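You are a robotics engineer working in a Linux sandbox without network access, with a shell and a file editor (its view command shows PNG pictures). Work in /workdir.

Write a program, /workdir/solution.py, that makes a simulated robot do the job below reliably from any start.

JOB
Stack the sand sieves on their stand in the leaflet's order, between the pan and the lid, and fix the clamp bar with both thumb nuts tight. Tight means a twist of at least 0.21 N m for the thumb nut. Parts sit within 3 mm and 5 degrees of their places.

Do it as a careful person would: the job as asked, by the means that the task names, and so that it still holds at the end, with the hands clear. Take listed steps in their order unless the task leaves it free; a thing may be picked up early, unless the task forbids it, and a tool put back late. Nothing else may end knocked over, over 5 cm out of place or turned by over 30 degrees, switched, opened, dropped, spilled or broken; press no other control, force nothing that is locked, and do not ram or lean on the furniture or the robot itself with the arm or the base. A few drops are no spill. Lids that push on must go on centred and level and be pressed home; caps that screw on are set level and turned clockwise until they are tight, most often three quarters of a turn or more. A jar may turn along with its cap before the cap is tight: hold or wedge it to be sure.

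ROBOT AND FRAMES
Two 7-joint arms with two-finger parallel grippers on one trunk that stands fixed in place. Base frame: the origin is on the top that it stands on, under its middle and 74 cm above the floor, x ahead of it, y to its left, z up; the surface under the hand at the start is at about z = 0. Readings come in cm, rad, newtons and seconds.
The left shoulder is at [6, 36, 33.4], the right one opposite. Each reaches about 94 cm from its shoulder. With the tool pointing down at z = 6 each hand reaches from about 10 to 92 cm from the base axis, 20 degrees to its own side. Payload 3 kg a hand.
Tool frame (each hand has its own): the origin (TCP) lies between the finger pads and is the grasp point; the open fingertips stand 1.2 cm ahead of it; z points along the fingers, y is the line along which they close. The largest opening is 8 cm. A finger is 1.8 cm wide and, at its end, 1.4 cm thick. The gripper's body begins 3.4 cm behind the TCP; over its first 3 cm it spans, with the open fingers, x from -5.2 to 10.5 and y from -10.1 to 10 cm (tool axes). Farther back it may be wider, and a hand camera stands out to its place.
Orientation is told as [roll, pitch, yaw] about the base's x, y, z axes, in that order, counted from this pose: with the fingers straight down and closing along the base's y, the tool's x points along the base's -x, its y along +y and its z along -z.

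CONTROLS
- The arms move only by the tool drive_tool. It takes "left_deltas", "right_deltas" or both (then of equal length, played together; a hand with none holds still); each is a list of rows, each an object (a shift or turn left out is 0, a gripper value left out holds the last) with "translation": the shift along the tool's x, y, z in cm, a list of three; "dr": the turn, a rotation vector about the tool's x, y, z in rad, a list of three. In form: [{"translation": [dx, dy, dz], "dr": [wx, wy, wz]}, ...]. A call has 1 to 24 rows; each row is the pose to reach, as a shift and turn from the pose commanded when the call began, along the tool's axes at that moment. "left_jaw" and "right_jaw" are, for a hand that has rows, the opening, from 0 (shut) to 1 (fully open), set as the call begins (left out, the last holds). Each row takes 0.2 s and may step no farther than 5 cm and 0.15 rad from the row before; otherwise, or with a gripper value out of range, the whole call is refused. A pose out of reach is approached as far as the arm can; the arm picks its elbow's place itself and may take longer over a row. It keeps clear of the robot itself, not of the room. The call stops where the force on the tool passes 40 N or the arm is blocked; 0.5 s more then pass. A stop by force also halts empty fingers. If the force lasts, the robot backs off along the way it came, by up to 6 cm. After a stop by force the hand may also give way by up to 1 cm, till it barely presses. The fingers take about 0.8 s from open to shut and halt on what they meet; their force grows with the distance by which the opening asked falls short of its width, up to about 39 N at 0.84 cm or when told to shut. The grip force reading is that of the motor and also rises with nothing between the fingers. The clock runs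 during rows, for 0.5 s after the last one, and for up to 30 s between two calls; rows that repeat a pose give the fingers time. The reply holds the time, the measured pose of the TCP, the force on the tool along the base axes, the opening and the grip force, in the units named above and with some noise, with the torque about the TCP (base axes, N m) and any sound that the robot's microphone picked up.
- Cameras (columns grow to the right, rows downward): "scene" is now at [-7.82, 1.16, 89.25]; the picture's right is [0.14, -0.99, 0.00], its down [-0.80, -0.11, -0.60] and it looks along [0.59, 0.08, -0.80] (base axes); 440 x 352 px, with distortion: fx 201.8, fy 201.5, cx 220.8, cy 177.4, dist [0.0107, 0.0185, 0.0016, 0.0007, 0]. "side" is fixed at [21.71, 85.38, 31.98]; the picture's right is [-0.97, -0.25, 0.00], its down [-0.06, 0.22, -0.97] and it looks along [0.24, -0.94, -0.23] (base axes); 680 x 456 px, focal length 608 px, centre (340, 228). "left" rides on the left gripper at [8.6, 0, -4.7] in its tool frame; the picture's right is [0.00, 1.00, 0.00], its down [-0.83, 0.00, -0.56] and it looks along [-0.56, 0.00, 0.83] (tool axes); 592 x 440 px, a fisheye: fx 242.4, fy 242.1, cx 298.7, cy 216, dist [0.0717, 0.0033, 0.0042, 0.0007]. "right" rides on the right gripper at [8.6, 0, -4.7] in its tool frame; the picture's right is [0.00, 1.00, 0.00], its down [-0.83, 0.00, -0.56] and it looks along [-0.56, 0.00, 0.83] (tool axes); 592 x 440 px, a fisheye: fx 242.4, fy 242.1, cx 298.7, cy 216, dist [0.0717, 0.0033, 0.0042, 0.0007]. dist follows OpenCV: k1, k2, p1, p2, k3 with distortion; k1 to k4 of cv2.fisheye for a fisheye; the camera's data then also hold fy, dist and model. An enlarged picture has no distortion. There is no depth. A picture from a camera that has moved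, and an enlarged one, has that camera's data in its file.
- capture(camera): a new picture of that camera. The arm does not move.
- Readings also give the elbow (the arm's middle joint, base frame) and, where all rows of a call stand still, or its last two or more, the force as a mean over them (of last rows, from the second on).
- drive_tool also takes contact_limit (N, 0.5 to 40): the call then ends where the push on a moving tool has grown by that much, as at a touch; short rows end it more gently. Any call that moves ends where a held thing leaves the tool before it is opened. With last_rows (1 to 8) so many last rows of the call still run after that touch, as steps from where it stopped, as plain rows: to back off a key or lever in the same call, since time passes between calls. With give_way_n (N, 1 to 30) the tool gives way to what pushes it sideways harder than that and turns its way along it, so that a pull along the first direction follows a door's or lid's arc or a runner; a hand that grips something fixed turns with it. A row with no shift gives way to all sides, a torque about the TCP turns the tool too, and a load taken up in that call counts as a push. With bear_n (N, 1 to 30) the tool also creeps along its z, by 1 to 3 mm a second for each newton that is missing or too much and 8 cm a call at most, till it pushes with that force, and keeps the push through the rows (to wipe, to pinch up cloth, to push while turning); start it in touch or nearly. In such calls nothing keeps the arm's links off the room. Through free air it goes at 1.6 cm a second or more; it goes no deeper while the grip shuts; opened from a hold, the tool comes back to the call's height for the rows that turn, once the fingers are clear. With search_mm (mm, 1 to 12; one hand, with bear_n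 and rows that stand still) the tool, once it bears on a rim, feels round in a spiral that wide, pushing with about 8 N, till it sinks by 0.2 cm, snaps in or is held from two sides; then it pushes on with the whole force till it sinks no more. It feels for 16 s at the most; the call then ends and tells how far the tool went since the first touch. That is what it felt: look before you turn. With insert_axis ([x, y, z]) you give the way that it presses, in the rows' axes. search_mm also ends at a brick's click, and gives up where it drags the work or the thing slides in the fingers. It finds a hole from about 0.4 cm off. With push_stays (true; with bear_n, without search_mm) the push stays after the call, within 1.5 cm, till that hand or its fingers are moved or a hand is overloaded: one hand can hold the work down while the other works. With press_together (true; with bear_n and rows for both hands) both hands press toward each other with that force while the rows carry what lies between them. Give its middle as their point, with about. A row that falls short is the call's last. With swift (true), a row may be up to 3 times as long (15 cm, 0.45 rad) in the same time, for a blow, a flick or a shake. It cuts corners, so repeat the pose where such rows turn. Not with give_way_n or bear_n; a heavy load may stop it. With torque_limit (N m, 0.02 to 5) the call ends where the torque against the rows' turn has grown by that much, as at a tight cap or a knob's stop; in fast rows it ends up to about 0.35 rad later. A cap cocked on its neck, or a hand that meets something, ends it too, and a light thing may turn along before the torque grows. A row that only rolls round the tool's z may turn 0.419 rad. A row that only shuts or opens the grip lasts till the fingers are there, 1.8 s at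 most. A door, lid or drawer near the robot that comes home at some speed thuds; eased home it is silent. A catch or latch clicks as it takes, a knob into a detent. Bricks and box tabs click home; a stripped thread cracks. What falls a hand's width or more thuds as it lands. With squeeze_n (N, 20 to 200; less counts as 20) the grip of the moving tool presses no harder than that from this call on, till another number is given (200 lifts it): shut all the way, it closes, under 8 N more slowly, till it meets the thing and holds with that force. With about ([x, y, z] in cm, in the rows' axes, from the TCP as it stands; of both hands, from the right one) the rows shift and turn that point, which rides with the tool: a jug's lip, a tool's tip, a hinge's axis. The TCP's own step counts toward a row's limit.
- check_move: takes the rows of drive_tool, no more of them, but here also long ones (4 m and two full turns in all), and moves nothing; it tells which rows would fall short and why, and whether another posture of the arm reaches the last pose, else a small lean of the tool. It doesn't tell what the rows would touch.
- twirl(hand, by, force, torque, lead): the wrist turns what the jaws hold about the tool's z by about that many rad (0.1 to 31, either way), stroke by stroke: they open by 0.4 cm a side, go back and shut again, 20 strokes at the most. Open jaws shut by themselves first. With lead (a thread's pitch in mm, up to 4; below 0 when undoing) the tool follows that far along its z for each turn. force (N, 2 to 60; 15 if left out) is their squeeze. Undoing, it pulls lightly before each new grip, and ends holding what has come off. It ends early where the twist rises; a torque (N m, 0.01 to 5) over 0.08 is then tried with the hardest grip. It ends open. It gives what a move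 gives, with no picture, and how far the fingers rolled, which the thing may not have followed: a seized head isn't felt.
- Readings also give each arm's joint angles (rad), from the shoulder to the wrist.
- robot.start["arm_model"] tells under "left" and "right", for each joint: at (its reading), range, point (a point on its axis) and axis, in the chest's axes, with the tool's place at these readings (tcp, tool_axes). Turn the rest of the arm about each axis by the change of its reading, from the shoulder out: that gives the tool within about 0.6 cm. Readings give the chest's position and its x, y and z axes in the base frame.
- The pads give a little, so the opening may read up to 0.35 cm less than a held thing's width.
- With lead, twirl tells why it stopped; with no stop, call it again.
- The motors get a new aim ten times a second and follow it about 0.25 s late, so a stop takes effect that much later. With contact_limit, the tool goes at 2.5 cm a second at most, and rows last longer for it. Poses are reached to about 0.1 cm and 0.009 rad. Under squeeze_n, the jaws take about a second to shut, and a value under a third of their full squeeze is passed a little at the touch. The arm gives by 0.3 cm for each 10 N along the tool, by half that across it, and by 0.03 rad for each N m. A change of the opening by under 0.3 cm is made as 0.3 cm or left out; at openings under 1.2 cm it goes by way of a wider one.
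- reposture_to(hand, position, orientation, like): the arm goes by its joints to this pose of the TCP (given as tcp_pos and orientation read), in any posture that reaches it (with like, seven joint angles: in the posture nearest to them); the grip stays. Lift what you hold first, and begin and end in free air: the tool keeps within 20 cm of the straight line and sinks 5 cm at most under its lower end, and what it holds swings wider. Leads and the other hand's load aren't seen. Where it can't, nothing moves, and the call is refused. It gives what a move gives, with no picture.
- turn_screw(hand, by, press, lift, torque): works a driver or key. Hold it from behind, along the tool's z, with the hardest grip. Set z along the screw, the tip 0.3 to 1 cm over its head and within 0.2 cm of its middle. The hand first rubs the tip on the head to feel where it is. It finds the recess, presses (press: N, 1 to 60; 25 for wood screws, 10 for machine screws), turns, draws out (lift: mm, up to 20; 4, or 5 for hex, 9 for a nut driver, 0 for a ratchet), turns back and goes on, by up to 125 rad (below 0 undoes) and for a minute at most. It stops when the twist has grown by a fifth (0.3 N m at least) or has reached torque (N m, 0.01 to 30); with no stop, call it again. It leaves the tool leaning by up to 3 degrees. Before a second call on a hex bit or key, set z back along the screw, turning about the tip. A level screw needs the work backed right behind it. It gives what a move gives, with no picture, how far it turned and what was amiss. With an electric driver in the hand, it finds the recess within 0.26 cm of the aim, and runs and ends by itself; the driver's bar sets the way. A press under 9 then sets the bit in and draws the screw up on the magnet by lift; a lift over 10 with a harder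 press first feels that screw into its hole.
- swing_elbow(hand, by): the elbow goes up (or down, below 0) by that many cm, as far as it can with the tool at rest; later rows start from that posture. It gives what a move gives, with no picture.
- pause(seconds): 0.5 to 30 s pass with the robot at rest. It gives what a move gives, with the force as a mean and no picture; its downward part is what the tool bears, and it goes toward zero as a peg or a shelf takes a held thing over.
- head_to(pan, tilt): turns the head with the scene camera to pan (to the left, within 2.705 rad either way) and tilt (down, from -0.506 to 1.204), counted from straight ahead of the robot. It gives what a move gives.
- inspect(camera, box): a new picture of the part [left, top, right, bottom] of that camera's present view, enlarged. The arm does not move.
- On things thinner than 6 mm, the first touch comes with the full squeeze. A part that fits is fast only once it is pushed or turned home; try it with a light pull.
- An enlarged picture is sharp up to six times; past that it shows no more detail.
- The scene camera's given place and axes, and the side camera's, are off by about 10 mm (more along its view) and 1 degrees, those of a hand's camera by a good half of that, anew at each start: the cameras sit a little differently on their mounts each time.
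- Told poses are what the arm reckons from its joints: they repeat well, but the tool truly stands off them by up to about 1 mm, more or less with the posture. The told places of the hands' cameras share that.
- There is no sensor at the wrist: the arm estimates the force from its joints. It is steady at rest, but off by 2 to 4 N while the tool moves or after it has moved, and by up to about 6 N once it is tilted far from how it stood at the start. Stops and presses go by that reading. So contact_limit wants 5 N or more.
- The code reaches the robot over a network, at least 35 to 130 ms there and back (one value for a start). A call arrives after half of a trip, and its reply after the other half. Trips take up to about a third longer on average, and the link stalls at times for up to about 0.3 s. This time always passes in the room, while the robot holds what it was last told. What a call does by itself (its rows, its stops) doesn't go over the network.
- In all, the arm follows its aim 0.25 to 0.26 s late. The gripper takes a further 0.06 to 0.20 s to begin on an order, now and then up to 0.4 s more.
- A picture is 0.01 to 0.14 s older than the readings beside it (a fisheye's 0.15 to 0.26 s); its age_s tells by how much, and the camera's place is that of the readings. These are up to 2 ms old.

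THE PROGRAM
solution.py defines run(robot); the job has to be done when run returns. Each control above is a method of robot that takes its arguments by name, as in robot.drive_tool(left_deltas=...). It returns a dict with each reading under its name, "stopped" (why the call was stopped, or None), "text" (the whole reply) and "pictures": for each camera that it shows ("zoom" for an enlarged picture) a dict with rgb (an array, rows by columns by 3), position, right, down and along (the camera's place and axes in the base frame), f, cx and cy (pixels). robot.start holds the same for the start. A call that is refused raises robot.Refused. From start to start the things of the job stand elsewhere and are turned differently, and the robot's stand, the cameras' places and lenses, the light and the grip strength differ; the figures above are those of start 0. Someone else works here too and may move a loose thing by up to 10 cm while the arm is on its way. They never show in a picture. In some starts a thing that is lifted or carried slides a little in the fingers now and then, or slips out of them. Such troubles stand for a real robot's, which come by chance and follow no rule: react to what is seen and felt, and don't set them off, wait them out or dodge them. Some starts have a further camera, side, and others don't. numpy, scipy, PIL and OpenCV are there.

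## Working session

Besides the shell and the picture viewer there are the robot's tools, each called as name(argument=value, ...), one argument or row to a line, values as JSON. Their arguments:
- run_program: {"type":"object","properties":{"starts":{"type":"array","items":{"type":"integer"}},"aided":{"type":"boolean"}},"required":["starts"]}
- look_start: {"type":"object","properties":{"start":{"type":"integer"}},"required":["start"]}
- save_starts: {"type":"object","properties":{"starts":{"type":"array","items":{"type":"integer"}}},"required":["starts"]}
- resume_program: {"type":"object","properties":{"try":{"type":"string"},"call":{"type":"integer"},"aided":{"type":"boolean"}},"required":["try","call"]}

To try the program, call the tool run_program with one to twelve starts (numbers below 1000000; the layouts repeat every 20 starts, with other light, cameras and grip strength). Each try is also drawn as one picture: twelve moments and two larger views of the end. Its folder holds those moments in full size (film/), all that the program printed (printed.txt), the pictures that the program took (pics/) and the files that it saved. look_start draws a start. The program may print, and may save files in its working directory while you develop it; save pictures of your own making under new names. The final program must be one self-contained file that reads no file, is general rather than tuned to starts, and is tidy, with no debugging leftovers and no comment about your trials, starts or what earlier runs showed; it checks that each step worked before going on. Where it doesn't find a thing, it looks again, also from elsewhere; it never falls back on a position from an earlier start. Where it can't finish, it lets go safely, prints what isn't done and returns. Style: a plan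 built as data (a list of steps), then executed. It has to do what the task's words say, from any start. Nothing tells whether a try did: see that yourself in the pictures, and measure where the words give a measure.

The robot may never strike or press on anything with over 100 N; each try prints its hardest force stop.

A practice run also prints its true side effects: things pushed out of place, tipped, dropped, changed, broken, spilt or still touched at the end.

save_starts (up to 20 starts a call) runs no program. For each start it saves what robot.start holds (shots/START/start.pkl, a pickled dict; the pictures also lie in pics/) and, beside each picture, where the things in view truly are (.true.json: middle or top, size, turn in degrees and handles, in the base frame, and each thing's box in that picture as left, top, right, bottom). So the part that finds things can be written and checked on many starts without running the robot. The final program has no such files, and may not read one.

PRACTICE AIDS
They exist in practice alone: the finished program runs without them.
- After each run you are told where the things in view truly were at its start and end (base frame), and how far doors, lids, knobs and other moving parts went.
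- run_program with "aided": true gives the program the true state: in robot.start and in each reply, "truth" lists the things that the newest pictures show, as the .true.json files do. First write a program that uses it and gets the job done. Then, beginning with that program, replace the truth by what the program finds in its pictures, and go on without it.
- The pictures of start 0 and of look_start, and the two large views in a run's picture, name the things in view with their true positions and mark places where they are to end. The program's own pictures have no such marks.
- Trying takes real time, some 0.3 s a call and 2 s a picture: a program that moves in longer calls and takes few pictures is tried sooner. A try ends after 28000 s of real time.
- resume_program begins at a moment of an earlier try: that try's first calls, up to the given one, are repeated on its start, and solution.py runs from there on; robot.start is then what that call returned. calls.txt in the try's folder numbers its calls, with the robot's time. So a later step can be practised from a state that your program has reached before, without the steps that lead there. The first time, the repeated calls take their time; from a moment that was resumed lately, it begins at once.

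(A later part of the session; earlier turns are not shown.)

```bash
cd /workdir && ls && ls dev src && wc -l src/*.py && cat dev/build.sh && cat src/a_base.py src/b_kit.py
```

```text
__pycache__
dev
pics
runs
shots
solution.py
src
start0
view
dev:
all.pkl
all_res.pkl
ba0.py
ba1.py
base.py
build.sh
fails.py
geo1.py
kin.py
logger.py
m.png
mkall.py
mkset.py
mont.py
mount_0L.npy
mount_0R.npy
mount_17L.npy
mount_17R.npy
mount_9L.npy
mount_9R.npy
p1.txt
p2.txt
res.pkl
set.pkl
src_old
t_all.py
t_all_show.py
t_body.py
t_body2.py
t_cal.py
t_cal2.py
t_cal3.py
t_cal4.py
t_case.py
t_det.py
t_geo.py
t_held.py
t_held2.py
t_hue.py
t_ik.py
t_lab.py
t_leaf.py
t_lid.py
t_nut.py
t_plan.py
t_reach.py
t_res.py
t_set.py
t_show.py
t_stud.py
t_sv.py
t_wall.py
t_wall2.py
t_wall3.py
t_wall4.py
t_x.py
tab.py
util.py
vis0.py
walls.png
walls2.png
walls3.png
x1.py
x2.py
x2s.py
x3.py
x4.py
x5.py

src:
a_base.py
b_kit.py
c_vision.py
d_motion.py
e_arm.py
f_job.py
g_plan.py
   88 src/a_base.py
   94 src/b_kit.py
  359 src/c_vision.py
  191 src/d_motion.py
  162 src/e_arm.py
  574 src/f_job.py
   51 src/g_plan.py
 1519 total
#!/bin/bash
cd /workdir; cat src/*.py "$@" > solution.py; python3 -m py_compile solution.py && wc -l solution.py
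"""Stacks the sand sieves in the leaflet's order and clamps them with the bar and both thumb nuts.

Lengths are in cm, angles in rad and forces in N. Poses are 4 x 4 matrices in the base frame.
A part's own frame has its origin in the middle of its top, with z up.
"""
from contextlib import suppress
from dataclasses import dataclass, replace
from itertools import product

import cv2
import numpy as np
from scipy.spatial.transform import Rotation

# ---------------------------------------------------------------- poses

UP = np.array([0.0, 0.0, 1.0])
FINGERS_DOWN = np.diag([-1.0, 1.0, -1.0])


class Trouble(Exception):
    """A step did not work out; the text tells what was seen or felt."""


class NoRoute(Trouble):
    """An arm can't get to a posture."""


def unit(vector):
    return np.asarray(vector, float) / np.linalg.norm(vector)


def wrap(angle, period=2 * np.pi):
    return (angle + period / 2) % period - period / 2


def turn(rotation_vector):
    return cv2.Rodrigues(np.asarray(rotation_vector, float))[0]


def turn_between(first, second):
    """The rotation vector from one pose to another, in the first one's axes."""
    return Rotation.from_matrix(first[:3, :3].T @ second[:3, :3]).as_rotvec()


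def pose(position=(0, 0, 0), axes=np.eye(3)):
    matrix = np.eye(4)
    matrix[:3, :3], matrix[:3, 3] = axes, position
    return matrix


def level(position, yaw=0.0):
    return pose(position, turn(UP * yaw))


def downward(position, heading):
    """The tool pointing down, with its camera standing out towards the heading."""
    return pose(position, turn(UP * (heading + np.pi)) @ FINGERS_DOWN)


def shifted(matrix, shift):
    return pose(matrix[:3, 3] + shift, matrix[:3, :3])


def at_height(matrix, z):
    return shifted(matrix, UP * (z - matrix[2, 3]))


def carry(matrix, points):
    return np.asarray(points, float) @ matrix[:3, :3].T + matrix[:3, 3]


def yaw_of(matrix):
    return np.arctan2(matrix[1, 0], matrix[0, 0])


def tilt_of(matrix):
    return np.arccos(min(1.0, abs(matrix[2, 2])))


def apart(first, second):
    """The horizontal distance between two poses."""
    return np.linalg.norm(first[:2, 3] - second[:2, 3])


def bearing(angle):
    return np.array([np.cos(angle), np.sin(angle), 0.0])


# ---------------------------------------------------------------- the kit

ROD_OFFSET, ROD_RADIUS, ROD_SHOULDER, STUD_TOP = 6.0, 0.7, 16.8, 19.2
STAND_TOP = 2.0
THREAD_PITCH = 0.125
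LEAFLET_HALF, LEAFLET_TOP, LEAFLET_LEAN = 21.0, 26.5, np.radians(30)
LEAFLET_SIEVE_CELLS = [(5, 23.0), (15, 23.0), (-15, 14.2), (-5, 14.2), (5, 14.2)]
LABEL_HALF_ANGLE = 0.47
HUES = {"red": 0, "yellow": 48, "green": 138, "blue": 224, "purple": 274}
GREY = (0.33, 0.34, 0.33)


def circle(radius, z=0.0, x=0.0, count=48, bright=1, on_wall=False):
    """Edge points as rows of place, outward normal, contrast and whether they show from outside only.

    The contrast is 1 where it is brighter within and -1 where it is darker; it lies between where that varies.
    """
    outward = np.array([bearing(a) for a in np.arange(count) * 2 * np.pi / count])
    return np.c_[outward * radius + [x, 0, z], outward, np.tile([bright, on_wall], (count, 1))]


def oblong(half_x, y_low, y_high, z=0.0, bright=1):
    long_sides = [[x, y, z, 0, side, 0, bright, 0] for x in np.linspace(-half_x, half_x, 26)[1:-1]
                  for y, side in ((y_low, -1), (y_high, 1))]
    ends = [[side * half_x, y, z, side, 0, 0, bright, 0] for y in np.linspace(y_low, y_high, 8)[1:-1]
            for side in (-1, 1)]
    return np.array(long_sides + ends, float)


def drum(radius, top, bottom, bevel=0.06):
    """The outer edges of a bevelled cylinder, as they show from close by."""
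    return np.vstack([circle(radius - bevel, top, bright=0), circle(radius, top - bevel, bright=0, on_wall=True),
                      circle(radius, bottom + bevel, bright=0, on_wall=True)])


def rim(outer, inner, z=0.0):
    return np.vstack([circle(outer, z), circle(inner, z, bright=-1)])


RING = rim(3.2, 2.8, 2.68)
STAND_EDGES = np.vstack([RING, oblong(4.5, -4.6, -3.4, STAND_TOP)]
                        + [circle(0.9, 2.4, side * ROD_OFFSET, 24) for side in (-1, 1)])
STUD_EDGES = circle(0.3, count=32, bright=0)


@dataclass(eq=False)
class Kind:
    name: str
    edges: np.ndarray           # by which it is found
    fine_edges: np.ndarray      # by which it is measured
    tint: tuple                 # weights of red, green and blue under which the edges stand out
    lying_top: float            # the height of its top as it lies on a board
    rise: float                 # what it adds to the stack's height
    radius: float
    grip_width: float
    grip_depth: float           # of the TCP under the part's top
    colour: str = None
    half_length: float = 0.0    # of the middle line of a long part

    def spheres(self):
        return [(x, 0, 0.3, max(self.radius, 1.5)) for x in {-self.half_length, 0, self.half_length}]


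def cup(name, tint, lying_top, wall, rise, grip_depth, colour=None):
    fine_edges = np.vstack([drum(2.75, 0, -wall), circle(2.42, bright=-1)])
    return Kind(name, rim(2.72, 2.42), fine_edges, tint, lying_top, rise, 2.75, 5.5, grip_depth, colour)


SIEVE_TINTS = {"blue": (-0.45, -0.05, 0.9), "green": (-0.5, 0.9, -0.1), "yellow": (0.5, 0.55, -0.75),
               "purple": (0.3, -0.65, 0.75), "red": (0.95, -0.35, -0.3)}
SIEVES = {colour: cup(f"{colour} sieve", tint, 3.5, 2.0, 2.0, 0.45, colour)
          for colour, tint in SIEVE_TINTS.items()}
PAN = cup("pan", GREY, 3.3, 2.4, 2.45, 0.2)
LID = Kind("lid", np.vstack([circle(2.72, -1.88, count=72, bright=0.7), circle(0.985, -0.22, count=24, bright=-1)]),
           np.vstack([drum(2.75, -1.8, -2.2), circle(0.9, -0.03, bright=-1)]), GREY, 3.7, 2.2, 2.75, 2.0, 0.2)
BAR_EDGES = np.vstack([oblong(7.58, -1.18, 1.18, bright=0)]
                      + [circle(0.48, 0, side * ROD_OFFSET, 28, -1) for side in (-1, 1)])
BAR = Kind("clamp bar", BAR_EDGES, BAR_EDGES, GREY, 2.9, 1.3, 1.2, 2.4, 0.1, half_length=6.6)
NUT = Kind("thumb nut", np.vstack([circle(1.44, count=40), circle(0.43, count=20, bright=-1)]),
           np.vstack([drum(1.44, 0, -1.03, 0.05), circle(0.43, bright=-1)]), (0.7, 0.3, -0.7), 2.5, 1.6, 1.45, 2.85, 0.0, "yellow")


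@dataclass(eq=False)
class Part:
    kind: Kind
    pose: np.ndarray
    label_seen: bool = False    # then the pose's y axis passes through a sieve's labels
    in_hand: np.ndarray = None  # its pose in the tool's frame while it is held

    def outline(self):
        """Points along its middle line; the part lies within its radius of them."""
        return carry(self.pose, [[x, 0, 0] for x in np.linspace(-1, 1, 9) * self.kind.half_length])
```

```bash
cd /workdir && cat src/c_vision.py
```

```text
# ---------------------------------------------------------------- seeing

DISTINCT = 3.5
WIDE_REACHES, FINE_REACHES = (0.5, 0.35, 0.25, 0.15, 0.1, 0.08), (0.12, 0.08, 0.06, 0.06)


class View:
    """A picture with its camera. The mount corrects the camera's told place (3) and axes (3)."""

    def __init__(self, picture, mount=np.zeros(6)):
        left, _, right = np.linalg.svd(np.array([picture["right"], picture["down"], picture["along"]]).T)
        self.told = pose(picture["position"], left @ right)
        self.focal = np.array([picture["f"], picture.get("fy", picture["f"])])
        self.centre = np.array([picture["cx"], picture["cy"]])
        self.fisheye = picture["dist"] if picture.get("model") == "fisheye" else None
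        self.image = cv2.GaussianBlur(picture["rgb"].astype(np.float32), (0, 0), 0.7)
        self.size = np.array(self.image.shape[1::-1])
        self.camera = None
        self.remount(mount)

    def remount(self, mount):
        self.camera = self.told @ pose(mount[:3], turn(mount[3:]))
        return self

    def project(self, points):
        ray = (points - self.camera[:3, 3]) @ self.camera[:3, :3]
        if self.fisheye is None:
            return ray[..., :2] / np.maximum(ray[..., 2:], 0.1) * self.focal + self.centre
        side = np.hypot(ray[..., 0], ray[..., 1]) + 1e-9
        angle = np.arctan2(side, ray[..., 2])
        bent = angle * np.polyval([*self.fisheye[::-1], 1], angle ** 2)
        return ray[..., :2] * (bent / side)[..., None] * self.focal + self.centre

    def shows(self, pixels, border=3):
        inside = np.all((pixels > border) & (pixels < self.size - border), -1)
        if self.fisheye is not None:
            inside &= np.linalg.norm((pixels - self.centre) / self.focal, axis=-1) < 1.15
        return inside

    def sample(self, pixels):
        pixels = np.atleast_2d(np.clip(pixels, -9, 9999) - 0.5).astype(np.float32)
        grid = pixels if pixels.ndim == 3 else pixels[None]
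        colours = cv2.remap(self.image, grid, None, cv2.INTER_LINEAR, borderMode=cv2.BORDER_REPLICATE)
        return colours.reshape(*pixels.shape[:-1], 3)

    def colours(self, points):
        return self.sample(self.project(points))

    def from_above(self, middle, half, z, cell):
        """The level plane at z as a picture (x down the rows, y along them), and what of it is in view."""
        steps = np.arange(-round(half / cell), round(half / cell) + 1) * cell
        x, y = np.meshgrid(middle[0] + steps, middle[1] + steps, indexing="ij")
        pixels = self.project(np.dstack([x, y, np.full_like(x, z)]))
        return self.sample(pixels), self.shows(pixels), np.dstack([x, y])


def hue_and_saturation(colours):
    hsv = cv2.cvtColor(np.float32(colours).reshape(1, -1, 3) / 255, cv2.COLOR_RGB2HSV)
    return hsv[0, :, 0].reshape(np.shape(colours)[:-1]), hsv[0, :, 1].reshape(np.shape(colours)[:-1])


def hue_shares(colours, vivid):
    """For each of the named hues, the share of the colours that are vivid and nearest to it."""
    hue, saturation = hue_and_saturation(colours)
    nearest = np.argmin([np.abs(wrap(hue - named, 360)) for named in HUES.values()], 0)
    return {name: np.mean((nearest == number) & (saturation > vivid)) for number, name in enumerate(HUES)}


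def hiding(posts):
    """A test for which points a view can't see for upright cylinders, each given as (x, y, radius, bottom, top)."""
    def hidden(view, points):
        sight = view.camera[:3, 3] - points
        behind = np.zeros(len(points), bool)
        for x, y, radius, bottom, top in posts:
            nearest = np.sum(([x, y] - points[:, :2]) * sight[:, :2], 1) / np.sum(sight[:, :2] ** 2, 1)
            low, high = (np.clip((z - points[:, 2]) / sight[:, 2], 0, 1) for z in (bottom, top))
            passing = points[:, :2] + np.clip(nearest, low, high)[:, None] * sight[:, :2]
            behind |= (np.linalg.norm(passing - [x, y], axis=1) < radius) & (high > 0)
        return behind

    return hidden


class EdgeTrace:
    """The edges that a picture shows within reach of where a model expects them."""

    def __init__(self, view, edges, place, tint, reach, hidden=None):
        points, normals = carry(place, edges[:, :3]), edges[:, 3:6] @ place[:3, :3].T
        pixels = view.project(points)
        along = view.project(points + 0.01 * np.cross(place[:3, 2], normals)) - pixels
        across = np.c_[along[:, 1], -along[:, 0]] / (np.linalg.norm(along, axis=1)[:, None] + 1e-12)
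        across *= np.sign(np.sum((view.project(points + 0.01 * normals) - pixels) * across, 1))[:, None]
        self.scale = np.median(np.linalg.norm(along, axis=1)) / 0.01
        span = int(np.clip(reach * self.scale, 2, 60))
        offsets = np.arange(-max(span, 14) - 1.5, max(span, 14) + 1.6, 0.5)
        colours = view.sample(pixels[:, None] + offsets[None, :, None] * across[:, None])
        profile, change, offsets = colours @ np.float32(tint), colours[:, :-2] - colours[:, 2:], offsets[1:-1]
        drop = np.where(np.abs(edges[:, [6]]) < 1, np.abs(change).max(2), change @ np.float32(tint) * edges[:, [6]])
        peaks = (drop[:, 1:-1] >= drop[:, :-2]) & (drop[:, 1:-1] > drop[:, 2:]) & (np.abs(offsets[1:-1]) <= span + 0.5)
        best = np.argmax(peaks * drop[:, 1:-1] * np.exp(-(offsets[1:-1] / span) ** 2), 1) + 1
        before, peak, after = (drop[np.arange(len(best)), best + k] for k in (-1, 0, 1))
        between = np.clip(0.5 * (before - after) / np.minimum(before - 2 * peak + after, -1e-6), -1, 1)
        facing = (np.sum(normals * (view.camera[:3, 3] - points), 1) > 0) | (edges[:, 7] == 0)
        expected = facing & view.shows(pixels, span) & (True if hidden is None else ~hidden(view, points))
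        found = expected & (peak > 0.8 + 0.015 * np.abs(profile).mean(1)) & peaks.any(1) & (np.abs(offsets[best]) <= span + 1)
        self.wanted = max(expected.sum(), min(0.5 * facing.sum(), 55))
        self.distinct = (peak > DISTINCT * np.median(np.abs(drop), 1))[found]
        self.view, self.points, self.across = view, edges[found, :3], across[found]
        self.pixels = (pixels + (offsets[best] + between / 2)[:, None] * across)[found]

    def misses(self, place):
        """How far the model's edges lie off the picture's, in pixels."""
        return np.sum((self.view.project(carry(place, self.points)) - self.pixels) * self.across, 1)

    def agreement(self, place):
        """The share of the model's edges that lie on edges which stand out from the grain round them."""
        return np.sum(self.distinct & (np.abs(self.misses(place)) < max(0.7, 0.035 * self.scale))) / self.wanted


def settle(misses, values, spread, tolerance):
    """Robust least squares, drawn to zero values with the given spreads."""
    for _ in range(4):
        now = misses(values)
        slopes = np.array([(misses(values + 1e-5 * e) - now) / 1e-5 for e in np.eye(len(values))]).T
        weights = 1 / (tolerance ** 2 + now ** 2)
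        normal = slopes.T @ (slopes * weights[:, None]) + np.diag(spread ** -2.0)
        values = values - np.linalg.solve(normal, slopes.T @ (weights * now) + values / spread ** 2)
    return values


def nudged(place, change):
    return pose(place[:3, 3] + change[:3], turn(change[3:]) @ place[:3, :3])


def fit(view, edges, tint, guess, spread, reaches, hidden=None, axes=np.eye(3)):
    """The pose at which the edges match the view, and the share of them that does.

    spread tells how far the pose may differ from the guess, along and about the axes.
    """
    def moved(change):
        return nudged(guess, np.r_[axes @ change[:3], axes @ change[3:]])

    spread, change = np.maximum(spread, 1e-5), np.zeros(6)
    for reach in reaches:
        trace = EdgeTrace(view, edges, moved(change), tint, reach, hidden)
        change = settle(lambda c: trace.misses(moved(c)), change, spread, max(0.5, 0.2 * reach * trace.scale))
    return moved(change), trace.agreement(moved(change))


def spot(view, edges, tint, middle, half, z, yaws=(0.0,), count=1, cell=0.1):
    """The best matches of a level model with its origin at z, in a square: (score, pose), best first."""
    edges = edges[edges[:, 6] != 0]
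    margin = int(np.linalg.norm(edges[:, :2], axis=1).max() / cell) + 2
    scores = 0
    for height in np.unique(edges[:, 2]):
        colours, shown, places = view.from_above(middle, half + margin * cell, z + height, cell)
        shade = cv2.GaussianBlur(colours @ np.float32(tint), (0, 0), 0.8)
        slopes = np.array(np.gradient(shade))
        slopes *= shown / (np.hypot(*slopes) + 0.7 + 0.025 * colours.mean(2))
        layer = []
        for yaw in yaws:
            rows, turned = edges[edges[:, 2] == height], turn(UP * yaw)[:2, :2].T
            kernel = np.zeros((2 * margin + 1, 2 * margin + 1, 2), np.float32)
            cells = np.round(rows[:, :2] @ turned / cell).astype(int) + margin
            np.add.at(kernel, tuple(cells.T), -rows[:, [6]] * rows[:, 3:5] @ turned)
            layer.append(sum(cv2.filter2D(np.float32(slopes[k]), -1, kernel[..., k]) for k in (0, 1)))
        scores = scores + np.array(layer)[:, margin:-margin, margin:-margin] / len(edges)
    best, places = scores.max(0), places[margin:-margin, margin:-margin]
    matches = []
    for _ in range(count):
        i, j = np.unravel_index(best.argmax(), best.shape)
        matches.append((best[i, j], level([*places[i, j], z], yaws[scores[:, i, j].argmax()])))
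        best[np.linalg.norm(places - places[i, j], axis=2) < 2.0] = -1
    return matches


def looks_like(view, kind, place, vivid=0.3):
    """Whether the colours at a pose are those of this kind of part. Glare may pale a level face, so walls count too."""
    def colours(*rings):
        return view.colours(carry(place, np.vstack([circle(*ring)[:, :3] for ring in rings])))

    def median(*ring):
        return np.median(colours(ring), 0)

    if kind is BAR:
        face = np.median(view.colours(carry(place, oblong(5, -0.6, 0.6)[:, :3])), 0)
        return np.ptp(face) < 12 + 0.15 * face.max() and face.max() < 170
    if kind is LID:
        disc = median(2.3, -1.85)
        return hue_and_saturation(disc)[1] < 0.4 and median(0.5, -0.3).mean() < 0.65 * disc.mean()
    if kind is PAN:
        return (hue_and_saturation(median(2.57))[1] < 0.4
                and not any(looks_like(view, sieve, place, 0.4) for sieve in SIEVES.values()))
    rings = [(0.95, -0.3)] if kind is NUT else [(2.57, -0.3), (2.42, -0.9), (2.75, -0.9)]
    return hue_shares(colours(*rings), vivid)[kind.colour] > 0.3


def candidates(view, kind, middle, half, z, count):
    """Poses in a square where a part of this kind may lie, the likeliest first."""
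    yaws = np.radians(np.arange(0, 180, 2)) if kind is BAR else (0.0,)
    matches = spot(view, kind.edges, kind.tint, middle, half, z, yaws, count, 0.1 if half < 8 else 0.15)
    return [place for score, place in matches if score > 0.12]


def hiding_part(kind, place, posts):
    knob = [(*place[:2, 3], 0.85, place[2, 3] - 2, place[2, 3] - 0.5)] if kind is LID else []
    return hiding([*posts, *knob])


def find_part(view, kind, guess, half, posts=()):
    """The pose of a part that lies within so many cm of the guess, or None."""
    spread = np.array([0.5, 0.5, 0.5, 0.04, 0.04, 0.05 if kind is BAR else 0])
    guesses, fits = [guess], []
    for place in candidates(view, kind, guess[:2, 3], half, guess[2, 3], 3):
        yaw = wrap(yaw_of(place) - yaw_of(guess), np.pi) if kind is BAR else 0
        guesses.append(level(place[:3, 3], yaw_of(guess) + yaw))
    for place in guesses:
        hidden = hiding_part(kind, place, posts)
        rough = fit(view, kind.edges, kind.tint, place, spread, WIDE_REACHES, hidden)[0]
        fits += [fit(view, kind.fine_edges, kind.tint, rough, spread, FINE_REACHES, hidden),
                 fit(view, kind.fine_edges, kind.tint, place, spread, WIDE_REACHES, hidden)]
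    fits = [(place, agreement) for place, agreement in fits if agreement > (0.65 if kind is BAR else 0.45)
            and abs((place - guess)[2, 3]) < 1.2 and looks_like(view, kind, place)]
    say('  find', kind.name, '%.2f' % max([a for _, a in fits] + [0]))
    return max(fits, key=lambda match: match[1], default=[None])[0]


def find_held(view, kind, tool, in_hand, posts):
    """The pose of a part between the pads, where it may have slid or swivelled, or None."""
    spread = np.array([0.5, 0.1, 0.5, 0.003, 0.1, 0.01 if kind is BAR else 0])

    def match(x, z, pitch, reaches):
        guess = tool @ pose([x, 0, z], turn([0, pitch, 0])) @ in_hand
        return fit(view, kind.fine_edges, kind.tint, guess, spread, reaches, hiding_part(kind, guess, posts), tool[:3, :3])

    place, agreement = match(0, 0, 0, FINE_REACHES)
    if agreement < 0.7:
        slides = product((-0.6, -0.3, 0, 0.3, 0.6), (0, 0.3, 0.6, 0.9), (-0.15, 0, 0.15))
        slid = max((match(*slide, (0.25, *FINE_REACHES)) for slide in slides), key=lambda m: m[1])
        place, agreement = slid if slid[1] > agreement + 0.08 else (place, agreement)
    say('  held', kind.name, '%.2f' % agreement)
    return place if agreement > 0.35 else None


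def rod_posts(stand):
    return [(*carry(stand, [side * ROD_OFFSET, 0, 0])[:2], ROD_RADIUS + 0.08, 0, STUD_TOP) for side in (-1, 1)]


def fit_stand(view, guess, posts, rise, reaches):
    return fit(view, STAND_EDGES, GREY, guess, np.array([0.5, 0.5, rise, 0, 0, 0.05]), reaches,
               hiding([*posts, *rod_posts(guess)]))


def find_stand(view, middle, half, stack_top=0.0):
    """The stand's pose (x along its rods) and the share of its edges that match."""
    def contrast(place):
        sides = [view.colours(carry(place, STAND_EDGES[:, :3] + k * STAND_EDGES[:, 3:6] * STAND_EDGES[:, [6]]))
                 for k in (-0.15, 0.15)]
        return np.tanh(np.log((sides[0].sum(1) + 9) / (sides[1].sum(1) + 9))).mean()

    fits = []
    for _, ring in spot(view, RING[:48] if stack_top else RING, GREY, middle, half, 0.0, count=4, cell=0.12):
        stack = [(*ring[:2, 3], 2.8, 0, stack_top)] if stack_top else []
        ring = fit(view, RING, GREY, ring, np.array([0.5, 0.5, 0.01 if stack else 1, 0, 0, 0]), WIDE_REACHES, hiding(stack))[0]
        guess = max((level(ring[:3, 3], yaw) for yaw in np.radians(np.arange(0, 360, 2))), key=contrast)
        fits += [fit_stand(view, guess @ level((0, 0, 0), half_turn), stack, 0.5, WIDE_REACHES[1:]) for half_turn in (0, np.pi)]
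    return max(fits, key=lambda match: match[1])


def find_stud(view, guess):
    """The middle of a stud's top near the guess and at its height, or None."""
    steps = np.arange(-4, 5) * 0.15
    fits = [fit(view, STUD_EDGES, GREY, level(guess + [x, y, 0]), np.array([0.3, 0.3, 0, 0, 0, 0]), FINE_REACHES)
            for x, y in product(steps, steps)]
    place, agreement = max(fits, key=lambda match: match[1])
    return place[:3, 3] if agreement > 0.72 else None


def crossing(sightings, height):
    """The point nearest to lines of sight, each given as (camera, point), that lies at about that height."""
    normal, pull = np.diag([0, 0, 0.02]), UP * 0.02 * height
    for camera, point in sightings:
        across = np.eye(3) - np.outer(unit(point - camera), unit(point - camera))
        normal, pull = normal + across, pull + across @ point
    return np.linalg.solve(normal, pull)


def label_heading(view, place):
    """Where a sieve's two labels face (to within a half turn), and whether an end of one was in view."""
    towards = view.camera[:3, 3] - place[:3, 3]
    facing = np.arctan2(towards[1], towards[0])
    angles = facing + np.radians(np.arange(-56, 56.1, 0.5))
    wall = np.array([[place[:3, 3] + 2.76 * bearing(a) - UP * depth for a in angles]
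                     for depth in np.linspace(0.6, 1.3, 8)])
    paper = 1 - np.percentile(hue_and_saturation(view.colours(wall))[1], 25, axis=0)
    steps = np.convolve(paper, np.r_[np.ones(7), 0, -np.ones(7)] / 7, "valid")
    headings = np.radians(np.arange(0, 180, 0.5))
    scores = sum(-side * np.interp(wrap(headings + side * LABEL_HALF_ANGLE - facing, np.pi), angles[7:-7] - facing,
                                   steps, 0, 0) for side in (-1, 1))
    seen = scores.max() > 0.25 and np.hypot(*towards[:2]) > PAN.radius + 0.2 * towards[2]
    return (headings[scores.argmax()] if seen else facing + np.pi / 2), seen


def warmth(colours):
    """High for the table's wood, low for paper and walls."""
    return (colours[..., 0] - colours[..., 2]) / (colours.sum(-1) + 30)


def table_reach(view, outward, least):
    """How far the table reaches in a direction, told by where its colour ends; the least where that doesn't show."""
    out, along = np.meshgrid(np.arange(least - 1, 100, 0.5), np.arange(-20, 20.1, 1), indexing="ij")
    sideways = np.cross(UP, outward)
    pixels = view.project(out[..., None] * outward + (along + view.camera[:3, 3] @ sideways)[..., None] * sideways)
    warm, shown = warmth(view.sample(pixels)), view.shows(pixels)
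    steps = np.sort((warm[:-4] - warm[4:]) * (shown[:-4] & shown[4:]), 1)[:, 13:].mean(1)
    return out[2 + steps.argmax(), 0] if steps.max() > 0.03 else least


def find_leaflet(view):
    """The middle of the leaflet's lower edge, with x pointing behind it, and how it stands out from the table."""
    cell, reach = 0.25, 100
    colours, shown, places = view.from_above((55, 0), 55, 0.2, cell)
    paper, wood = np.percentile(warmth(colours)[shown], [25, 90])
    warm = np.float32(np.clip((warmth(colours) - paper) / (wood - paper), 0, 1))
    x, y = (np.mgrid[-reach:reach + 1, -reach:reach + 1] * cell)

    def mean(image, region):
        return cv2.filter2D(image, -1, np.float32(region / region.sum()), borderType=cv2.BORDER_CONSTANT)

    best = (None, -1.0)
    for yaw in np.radians(np.arange(-30, 30.1, 1)):
        behind, aside = x * np.cos(yaw) + y * np.sin(yaw), y * np.cos(yaw) - x * np.sin(yaw)
        strip, within = np.abs(behind - 0.4) < 0.4, np.abs(aside) < LEAFLET_HALF
        ends = [mean(warm, strip & (np.abs(side * aside - LEAFLET_HALF - 1) < 1))
                - mean(warm, strip & (np.abs(side * aside - LEAFLET_HALF + 1) < 1)) for side in (-1, 1)]
        front = mean(warm, within & (np.abs(behind + 0.4) < 0.4)) - mean(warm, within & strip)
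        scores = (3 * np.min([front, *ends], 0) + front + sum(ends)) / 6 * (mean(np.float32(shown), strip) > 0.99)
        if scores.max() > best[1]:
            best = (level([*places[np.unravel_index(scores.argmax(), scores.shape)], 0], yaw), scores.max())
    return best


def on_leaflet(leaflet, to_right, upward):
    return carry(leaflet, np.stack([upward * np.sin(LEAFLET_LEAN), -to_right, upward * np.cos(LEAFLET_LEAN)], -1))


def read_leaflet(view, leaflet):
    """The sieves' colours in the order of the leaflet's steps, or None where they can't be made out."""
    page = view.colours(on_leaflet(leaflet, *np.mgrid[-17:17:0.5, 12:25:0.5])).reshape(-1, 3)
    paper = np.median(page[page.sum(1) > np.median(page.sum(1))], 0)
    order, patch = [], np.mgrid[-2:2.01:0.1, -1.6:1.61:0.1]
    for to_right, upward in LEAFLET_SIEVE_CELLS:
        drawing = view.colours(on_leaflet(leaflet, to_right + patch[0], upward + patch[1]))
        shares = hue_shares(drawing * paper.mean() / paper, 0.3)
        order.append(max(shares, key=shares.get))
        if shares[order[-1]] < max(0.12, 0.6 * sum(shares.values())):
            return None
    return order if len(set(order)) == len(SIEVES) else None
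```

```bash
cd /workdir && cat src/d_motion.py src/e_arm.py
```

```text
# ---------------------------------------------------------------- planning the arms' moves

HAND_SPHERES = np.array([(0, y, -6.5, 3.0) for y in (-7.2, -3.6, 0, 3.6, 7.2)]
                        + [(8.6, 0, -5.4, 2.2), (5.5, 0, -6.0, 2.2), (-3.2, 0, -7.0, 2.0), (0, 0, -12.5, 4.8),
                           (0, -4.2, -0.3, 1.5), (0, 4.2, -0.3, 1.5)])
COLUMN_RADIUS, COLUMN_TOP, MAST_RADIUS = 10.0, 30.0, 8.0


def turns(axis, angles):
    """The rotation matrices about one axis by an array of angles."""
    skew, angles = np.cross(np.eye(3), axis), np.asarray(angles)[..., None, None]
    return np.eye(3) + np.sin(angles) * skew + (1 - np.cos(angles)) * (skew @ skew)


def angle_about(axis, start, end):
    along = (start @ axis) * (end @ axis)
    return np.arctan2(np.cross(start, end) @ axis, np.sum(start * end, -1) - along)


def two_turns(outer, inner, start, end):
    """The two pairs of angles about crossing axes that take start to end; NaN where there are none."""
    cosine, normal = outer @ inner, np.cross(outer, inner)
    u = (end @ outer - cosine * (start @ inner)) / (1 - cosine ** 2)
    v = (start @ inner - cosine * (end @ outer)) / (1 - cosine ** 2)
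    rest = (np.sum(start * start, -1) - u * u - v * v - 2 * u * v * cosine) / (normal @ normal)
    rest = np.sqrt(np.where(rest >= 0, rest, np.nan))
    halfway = [u[:, None] * outer + v[:, None] * inner + side * rest[:, None] * normal for side in (1, -1)]
    return [(angle_about(outer, middle, end), angle_about(inner, start, middle)) for middle in halfway]


class Chain:
    """The joints of an arm. Its methods take arrays of postures, seven angles each."""

    def __init__(self, model, chest):
        self.rest = np.array(model["at"])
        self.low, self.high = np.array(model["range"]).T
        self.points = carry(chest, model["point"])
        self.axes = np.array([unit(chest[:3, :3] @ axis) for axis in model["axis"]])
        self.rest_tool = chest @ pose(model["tcp"], np.array(model["tool_axes"]).T)
        self.shoulder, self.elbow, self.wrist = self.points[[0, 3, 4]]
        self.shunned = []           # postures in which something has gone wrong
        forearm = self.axes[4] * (self.axes[4] @ (self.elbow - self.wrist))
        self.arm_spheres = [(2, (self.shoulder + self.points[2]) / 2, 7.5), (2, self.points[2], 7.0),
                            *[(2, self.elbow + side * 5.5 * self.axes[3], 6.0) for side in (-1, 1)],
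                            *[(3, self.wrist + share * forearm, 7.0) for share in (1, 0.66, 0.33, 0)],
                            *[(4, self.wrist + side * 7.5 * self.axes[5], 5.0) for side in (-1, 1)],
                            (6, carry(self.rest_tool, [0, 0, -21]), 5.5)]

    def links(self, joints):
        """How each link has moved from where it was at rest."""
        moved = [np.eye(4)]
        for k in range(7):
            step = np.zeros((*np.shape(joints)[:-1], 4, 4))
            step[..., :3, :3], step[..., 3, 3] = turns(self.axes[k], joints[..., k] - self.rest[k]), 1
            step[..., :3, 3] = self.points[k] - step[..., :3, :3] @ self.points[k]
            moved.append(moved[-1] @ step)
        return moved[1:]

    def tool(self, joints):
        return self.links(joints)[6] @ self.rest_tool

    def spheres(self, joints, load=()):
        """Centres and radii of spheres that fill the arm, the hand and its load."""
        links = self.links(joints)
        spheres = self.arm_spheres + [(6, carry(self.rest_tool, s[:3]), s[3]) for s in [*HAND_SPHERES, *load]]
        centres = [links[k][..., :3, :3] @ centre + links[k][..., :3, 3] for k, centre, _ in spheres]
        return np.stack(centres, -2), np.array([radius for _, _, radius in spheres])

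    def postures(self, target):
        """Postures that put the tool at the target, over the whole range of the last joint."""
        axes, last = self.axes, np.arange(self.low[6], self.high[6], 0.02)
        moved = target @ np.linalg.inv(self.rest_tool)
        hand = moved[:3, :3] @ turns(axes[6], self.rest[6] - last)
        inward = self.shoulder - carry(moved, self.points[6]) - hand @ (self.wrist - self.points[6])
        lower, upper = self.wrist - self.elbow, self.shoulder - self.elbow
        cosine = (lower @ lower + upper @ upper - np.sum(inward ** 2, 1)) / np.sqrt(4 * (lower @ lower) * (upper @ upper))
        bend = angle_about(axes[3], lower, upper)
        fourth = bend - np.sign(bend) * np.arccos(np.where(np.abs(cosine) <= 1, cosine, np.nan))
        found = []
        for fifth, sixth in two_turns(axes[4], axes[5], np.einsum("nji,nj->ni", hand, inward),
                                      turns(axes[3], -fourth) @ upper - lower):
            upper_arm = hand @ turns(axes[5], -sixth) @ turns(axes[4], -fifth) @ turns(axes[3], -fourth)
            for first, second in two_turns(axes[0], axes[1], np.tile(axes[2], (len(last), 1)), upper_arm @ axes[2]):
                third = angle_about(axes[2], axes[1],
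                                    turns(axes[1], -second) @ turns(axes[0], -first) @ upper_arm @ axes[1])
                found.append(self.rest + np.c_[first, second, third, fourth, fifth, sixth, last - self.rest[6]])
        middle = (self.low + self.high) / 2
        found = middle + wrap(np.vstack(found) - middle)
        return found[self.margin(found) > 0]

    def margin(self, joints):
        return np.minimum(joints - self.low, self.high - joints).min(-1)

    def roll_room(self, joints):
        """How far the last joint can roll the tool clockwise."""
        return self.high[6] - joints[6] if self.axes[6] @ self.rest_tool[:3, 2] > 0 else joints[6] - self.low[6]


def gap_to_post(centres, middle, radius, top):
    aside, above = np.linalg.norm(centres[..., :2] - middle[:2], axis=-1) - radius, centres[..., 2] - top
    return np.where((aside > 0) & (above > 0), np.hypot(aside, above), np.maximum(aside, above))


@dataclass
class Room:
    """What an arm has to keep clear of. The floor stays high until the things on the table are known."""
    right: float
    left: float
    front: float
    floor: float = LEAFLET_TOP + 1
    stand: np.ndarray = None
    leaflet: np.ndarray = None
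    other_arm: tuple = None

    def clearance(self, chain, joints, load=()):
        centres, radii = chain.spheres(joints, load)
        own_column = gap_to_post(centres, chain.shoulder, COLUMN_RADIUS, COLUMN_TOP)
        own_column[..., :6] = own_column[..., 8:10] = np.inf
        gaps = [centres[..., 2] - self.floor, own_column + 1.0,
                gap_to_post(centres, np.zeros(2), MAST_RADIUS, 100),
                gap_to_post(centres, chain.shoulder * [1, -1, 1], COLUMN_RADIUS + 5, COLUMN_TOP + 12),
                centres[..., 1] - self.right, self.left - centres[..., 1], self.front - centres[..., 0]]
        if self.stand is not None:
            gaps += [gap_to_post(centres, carry(self.stand, [x, 0, 0]), radius, STUD_TOP)
                     for x, radius in ((-ROD_OFFSET, ROD_RADIUS), (0, PAN.radius), (ROD_OFFSET, ROD_RADIUS))]
        if self.leaflet is not None:
            behind, aside, up = np.moveaxis(carry(np.linalg.inv(self.leaflet), centres), -1, 0)
            front = up * np.sin(LEAFLET_LEAN) - behind * np.cos(LEAFLET_LEAN)
            faces = np.maximum(front, up - LEAFLET_TOP), np.abs(aside) - LEAFLET_HALF
            gaps.append(np.hypot(*np.maximum(faces, 0)) + np.minimum(np.maximum(*faces), 0))
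        if self.other_arm is not None:
            gaps += [np.linalg.norm(centres - centre, axis=-1) - radius - 1 for centre, radius in zip(*self.other_arm)]
        return (np.min(gaps, 0) - radii).min(-1)


def plan_posture(chain, room, start, way, load=()):
    """The best posture at the first pose of a way along which the tool is then driven, and its cost.

    Only the first pose has to keep above the floor; a way that ends on the stand may enter it.
    """
    first = joints = chain.postures(way[0])
    if not len(first):
        return None, np.inf
    ease = np.minimum((chain.margin(first) - 0.05) / 0.2, (room.clearance(chain, first, load) - 0.5) / 3)
    on_stand = room.stand is not None and apart(way[-1], room.stand) < ROD_OFFSET + 1
    close = replace(room, floor=-10, stand=None if on_stand else room.stand)
    for target in way[1:]:
        following = chain.postures(target)
        if not len(following):
            return None, np.inf
        change = np.abs(joints[:, None] - following).max(2)
        joints = following[change.argmin(1)]
        ease = np.min([ease, (chain.margin(joints) - 0.05) / 0.2, (close.clearance(chain, joints) - 0.5) / 3,
                       np.where(change.min(1) < 0.9, 1, -1)], 0)
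    awkward = first[:, :5] ** 2 @ [0.05, 0.15, 0.05, 0, 0.05]
    awkward += sum(1.2 * np.exp(-np.sum((joints - shunned) ** 2, 1)) for shunned in chain.shunned)
    costs = np.where(ease > 0, 1 - np.sqrt(np.clip(ease, 0, 1)) + awkward + 0.03 * np.abs(first - start).sum(1), np.inf)
    return first[costs.argmin()], costs.min()


def plan_route(chain, room, start, goal, load, random):
    """Postures to pass through on a clear way from start to goal, or None."""
    ends = room.clearance(chain, np.array([start, goal]), load)
    shares = np.linspace(0, 1, 12)[:, None]
    wanted = np.interp(np.arange(36), [0, 6, 29, 35], [min(ends[0], 3), 3, 3, min(ends[1], 3)])

    def judge(vias):
        stops = np.concatenate([np.broadcast_to(start, vias[:, :1].shape), vias,
                                np.broadcast_to(goal, vias[:, :1].shape)], 1)
        path = np.concatenate([stops[:, [k]] * (1 - shares) + stops[:, [k + 1]] * shares for k in range(3)], 1)
        gaps, tool = room.clearance(chain, path, load), chain.tool(path)
        sunk = tool[:, [0, -1], 2, 3].min(1, keepdims=True) - tool[..., 2, 3]
        travel = np.linalg.norm(np.diff(tool[..., :3, 3], axis=1), axis=2).sum(1)
        costs = (np.sum(np.maximum(wanted - gaps, 0) ** 2 + np.maximum(sunk - 1, 0) ** 2, 1) + 0.03 * travel
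                 + 0.3 * np.sum(np.diff(stops, axis=1) ** 2, (1, 2)) + 2 * (1 + tool[..., 2, 2]).mean(1))
        return costs, (gaps - wanted).min(1), gaps.min(1)

    straight = np.linspace(start, goal, 4)[1:-1]
    if judge(straight[None])[1][0] > -0.7:
        return [goal]
    for first_spread in (0.3, 0.5, 0.8):
        middle, spread = straight, first_spread
        for _ in range(14):
            tries = np.clip(middle + spread * random.normal(size=(120, 2, 7)), chain.low + 0.07, chain.high - 0.07)
            best = tries[np.argsort(judge(tries)[0])[:16]]
            middle, spread = best.mean(0), 0.4 * spread + 0.7 * best.std(0)
        if judge(best[:1])[2][0] > min(ends.min() - 0.3, 1.5):
            return [*best[0], goal]
    return None


# ---------------------------------------------------------------- the arms


class Arm:
    """An arm with its hand camera. aim is the pose last commanded, tool the one last read."""

    def __init__(self, robot, side):
        start = robot.start
        self.robot, self.side, self.sign = robot, side, 1 if side == "left" else -1
        self.chain = Chain(start["arm_model"][side], pose(start["chest position"], np.array(start["chest axes"]).T))
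        self.read(start)
        self.aim, self.first_tool, self.lens = self.tool, self.tool, View(start["pictures"][side])
        self.mount = np.zeros(6)
        self.held = None
        self.way_out = []
        self.parked = self.at_rest = False

    def read(self, reply):
        def reading(name):
            return np.array(reply[f"{self.side}_{name}"])

        axes = Rotation.from_euler("xyz", reading("orientation")).as_matrix() @ FINGERS_DOWN
        self.tool, self.joints = pose(reading("tcp_pos"), axes), reading("joint angles")
        self.opening, self.force = float(reading("opening")), reading("force")
        return reply

    def rows_to(self, target, step=3.0):
        shift, twist = carry(np.linalg.inv(self.aim), target[:3, 3]), turn_between(self.aim, target)
        count = int(np.clip(np.ceil(max(np.linalg.norm(shift) / step, np.linalg.norm(twist) / 0.12)), 1, 24))
        return {f"{self.side}_deltas": [{"translation": (shift * k / count).tolist(), "dr": (twist * k / count).tolist()}
                                        for k in range(1, count + 1)]}

    def can_drive(self, target):
        return "fall short" not in self.robot.check_move(**self.rows_to(target))["text"]

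    def drive(self, target, step=3.0, **options):
        """Moves the tool straight to the target. Tells why it stopped early, if it did."""
        reply = self.read(self.robot.drive_tool(**self.rows_to(target, step), **options))
        self.parked = self.at_rest = False
        if "out of reach" in reply["text"] and np.linalg.norm((self.tool - target)[:3, 3]) > 0.3:
            self.aim = self.tool
            raise Trouble(f"the {self.side} arm fell short of {target[:3, 3].round(1)}")
        self.aim = self.tool if reply["stopped"] else target
        return reply["stopped"]

    def glide(self, target, limit=10):
        """Moves the tool straight to the target, where nothing should be in the way."""
        stopped = self.drive(target, **({"contact_limit": limit} if limit else {}))
        if stopped:
            raise Trouble(f"the {self.side} hand stopped at {self.tool[:3, 3].round(1)}: {stopped}")

    def wait(self, seconds=0.5):
        self.read(self.robot.pause(seconds=seconds))
        self.at_rest = True

    def set_jaws(self, width, rows=4):
        still = [{"translation": [0, 0, 0]}] * rows
        self.read(self.robot.drive_tool(**{f"{self.side}_deltas": still, f"{self.side}_jaw": min(width / 8, 1.0)}))

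    def grips(self, kind):
        return abs(self.opening - kind.grip_width + 0.1) < 0.45

    def press(self, force, roll=0.0, **options):
        """Bears down with that force, and rolls the tool clockwise as far as asked or as the wrist allows."""
        roll = min(roll, max(0.0, self.chain.roll_room(self.joints) - 0.15))
        rows = [{"dr": [0, 0, angle]} for angle in np.linspace(0, roll, 4 + int(roll / 0.3))[1:]]
        self.read(self.robot.drive_tool(**{f"{self.side}_deltas": rows}, bear_n=force, **options))
        self.aim, self.at_rest = self.tool, False

    def twirl(self, angle, torque):
        """Screws what is between the jaws; tells whether the twist rose to that torque."""
        reply = self.read(self.robot.twirl(hand=self.side, by=float(np.clip(angle, -30, 30)), torque=torque,
                                           lead=float(np.copysign(10 * THREAD_PITCH, angle))))
        self.aim, self.at_rest = self.tool, False
        return "rose to the torque" in (reply["stopped"] or "")

    def swing(self, joints, target=None, halvings=3):
        """Goes by the joints to a posture, in halves where the tool's path bows or the whole move is refused."""
        path = self.chain.tool(np.linspace(self.joints, joints, 9))[:, :3, 3]
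        bow = np.linalg.norm(path - np.linspace(path[0], path[-1], 9), axis=1).max()
        target = self.chain.tool(joints) if target is None else target
        orientation = Rotation.from_matrix(target[:3, :3] @ FINGERS_DOWN).as_euler("xyz")
        reply = None
        if bow < 12 and path[:, 2].min() > path[[0, -1], 2].min() - 3:
            with suppress(self.robot.Refused):
                reply = self.read(self.robot.reposture_to(hand=self.side, position=target[:3, 3].tolist(),
                                                          orientation=orientation.tolist(), like=joints.tolist()))
        if reply is None and not halvings:
            raise NoRoute(f"the {self.side} arm can't go by its joints to {target[:3, 3].round(1)}")
        if reply is None:
            self.swing((self.joints + joints) / 2, None, halvings - 1)
            return self.swing(joints, target, halvings - 1)
        self.parked = self.at_rest = False
        self.aim = self.tool if reply["stopped"] else target
        if reply["stopped"]:
            raise Trouble(f"the {self.side} arm stopped at {self.tool[:3, 3].round(1)}: {reply['stopped']}")

    def load(self):
        """Spheres in the tool's frame that fill the part that is held."""
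        return self.held.kind.spheres() if self.held else ()

    def posts(self):
        """The fingers, as upright cylinders that hide what is behind them."""
        tips = carry(self.tool, [[0, side * (self.opening / 2 + 0.9), 1.2] for side in (-1, 1)])
        return [(x, y, 1.2, z, z + 5) for x, y, z in tips]

    def look(self, middle=None, radius=None):
        """The camera's whole view, or an enlarged one of level circles round one or more points."""
        if not self.at_rest:
            self.wait()
        if middle is None:
            return View(self.robot.capture(camera=self.side)["pictures"][self.side], self.mount)
        outline = np.vstack([circle(radius, z, count=16)[:, :3] + point
                             for z in (-0.5, 0.5) for point in np.atleast_2d(middle)])
        pixels = self.lens.remount(self.mount).project(carry(self.first_tool @ np.linalg.inv(self.tool), outline))
        corner = np.clip(pixels.min(0), 0, self.lens.size - 40)
        box = [*corner, *np.clip(pixels.max(0), corner + 40, self.lens.size)]
        reply = self.robot.inspect(camera=self.side, box=[int(value) for value in box])
        return View(reply["pictures"]["zoom"], self.mount)


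def calibrate(sightings):
    """The camera's mount that makes views of the stand agree, the stand's pose and the share of edges that match.

    For each pose of the hand, sightings holds a list of (view, edges, the stand's pose as that view alone shows it).
    """
    def like(group):
        return [other for other in sightings if abs(wrap(yaw_of(other[0][2]) - yaw_of(group[0][2]))) < 0.1]

    sightings = max(map(like, sightings), key=len, default=[])
    if len(sightings) < 4:
        return None, None, 0
    first = at_height(sightings[0][0][2], 0)
    numbers, views, models, alone = zip(*[(number, *seen) for number, group in enumerate(sightings) for seen in group])

    def stand_at(values):
        return nudged(first, [*values[6:9], 0, 0, values[9]])

    def places(values):
        """The stand as each view should show it, given that the hand stands a little off its told poses."""
        for view in views:
            view.remount(values[:6])
        return [shifted(stand_at(values), values[10:].reshape(-1, 3)[number]) for number in numbers]

    def traces_at(poses):
        return [EdgeTrace(view, edges, place, GREY, 0.08, hiding(rod_posts(place)) if edges is STAND_EDGES else None)
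                for view, edges, place in zip(views, models, poses)]

    def misses(values):
        return np.concatenate([trace.misses(place) / trace.scale for trace, place in zip(traces, places(values))])

    spread = np.array([0.8] * 3 + [0.02] * 3 + [3, 3, 0.03, 0.1] + [0.03] * 3 * len(sightings))
    values, traces = np.zeros(len(spread)), traces_at(alone)
    for tolerance in (0.6, 0.1, 0.03):
        values = settle(misses, values, spread, tolerance)
    traces = traces_at(places(values))
    values = settle(misses, values, spread, 0.03)
    shares = [trace.agreement(place) for trace, place, edges in zip(traces, places(values), models) if edges is STAND_EDGES]
    say('  cal', values[:3], np.degrees(values[3:6]), stand_at(values)[:3, 3], np.abs(values[10:]).max(), numbers, np.array(shares))
    return values[:6], stand_at(values), min(shares)
```

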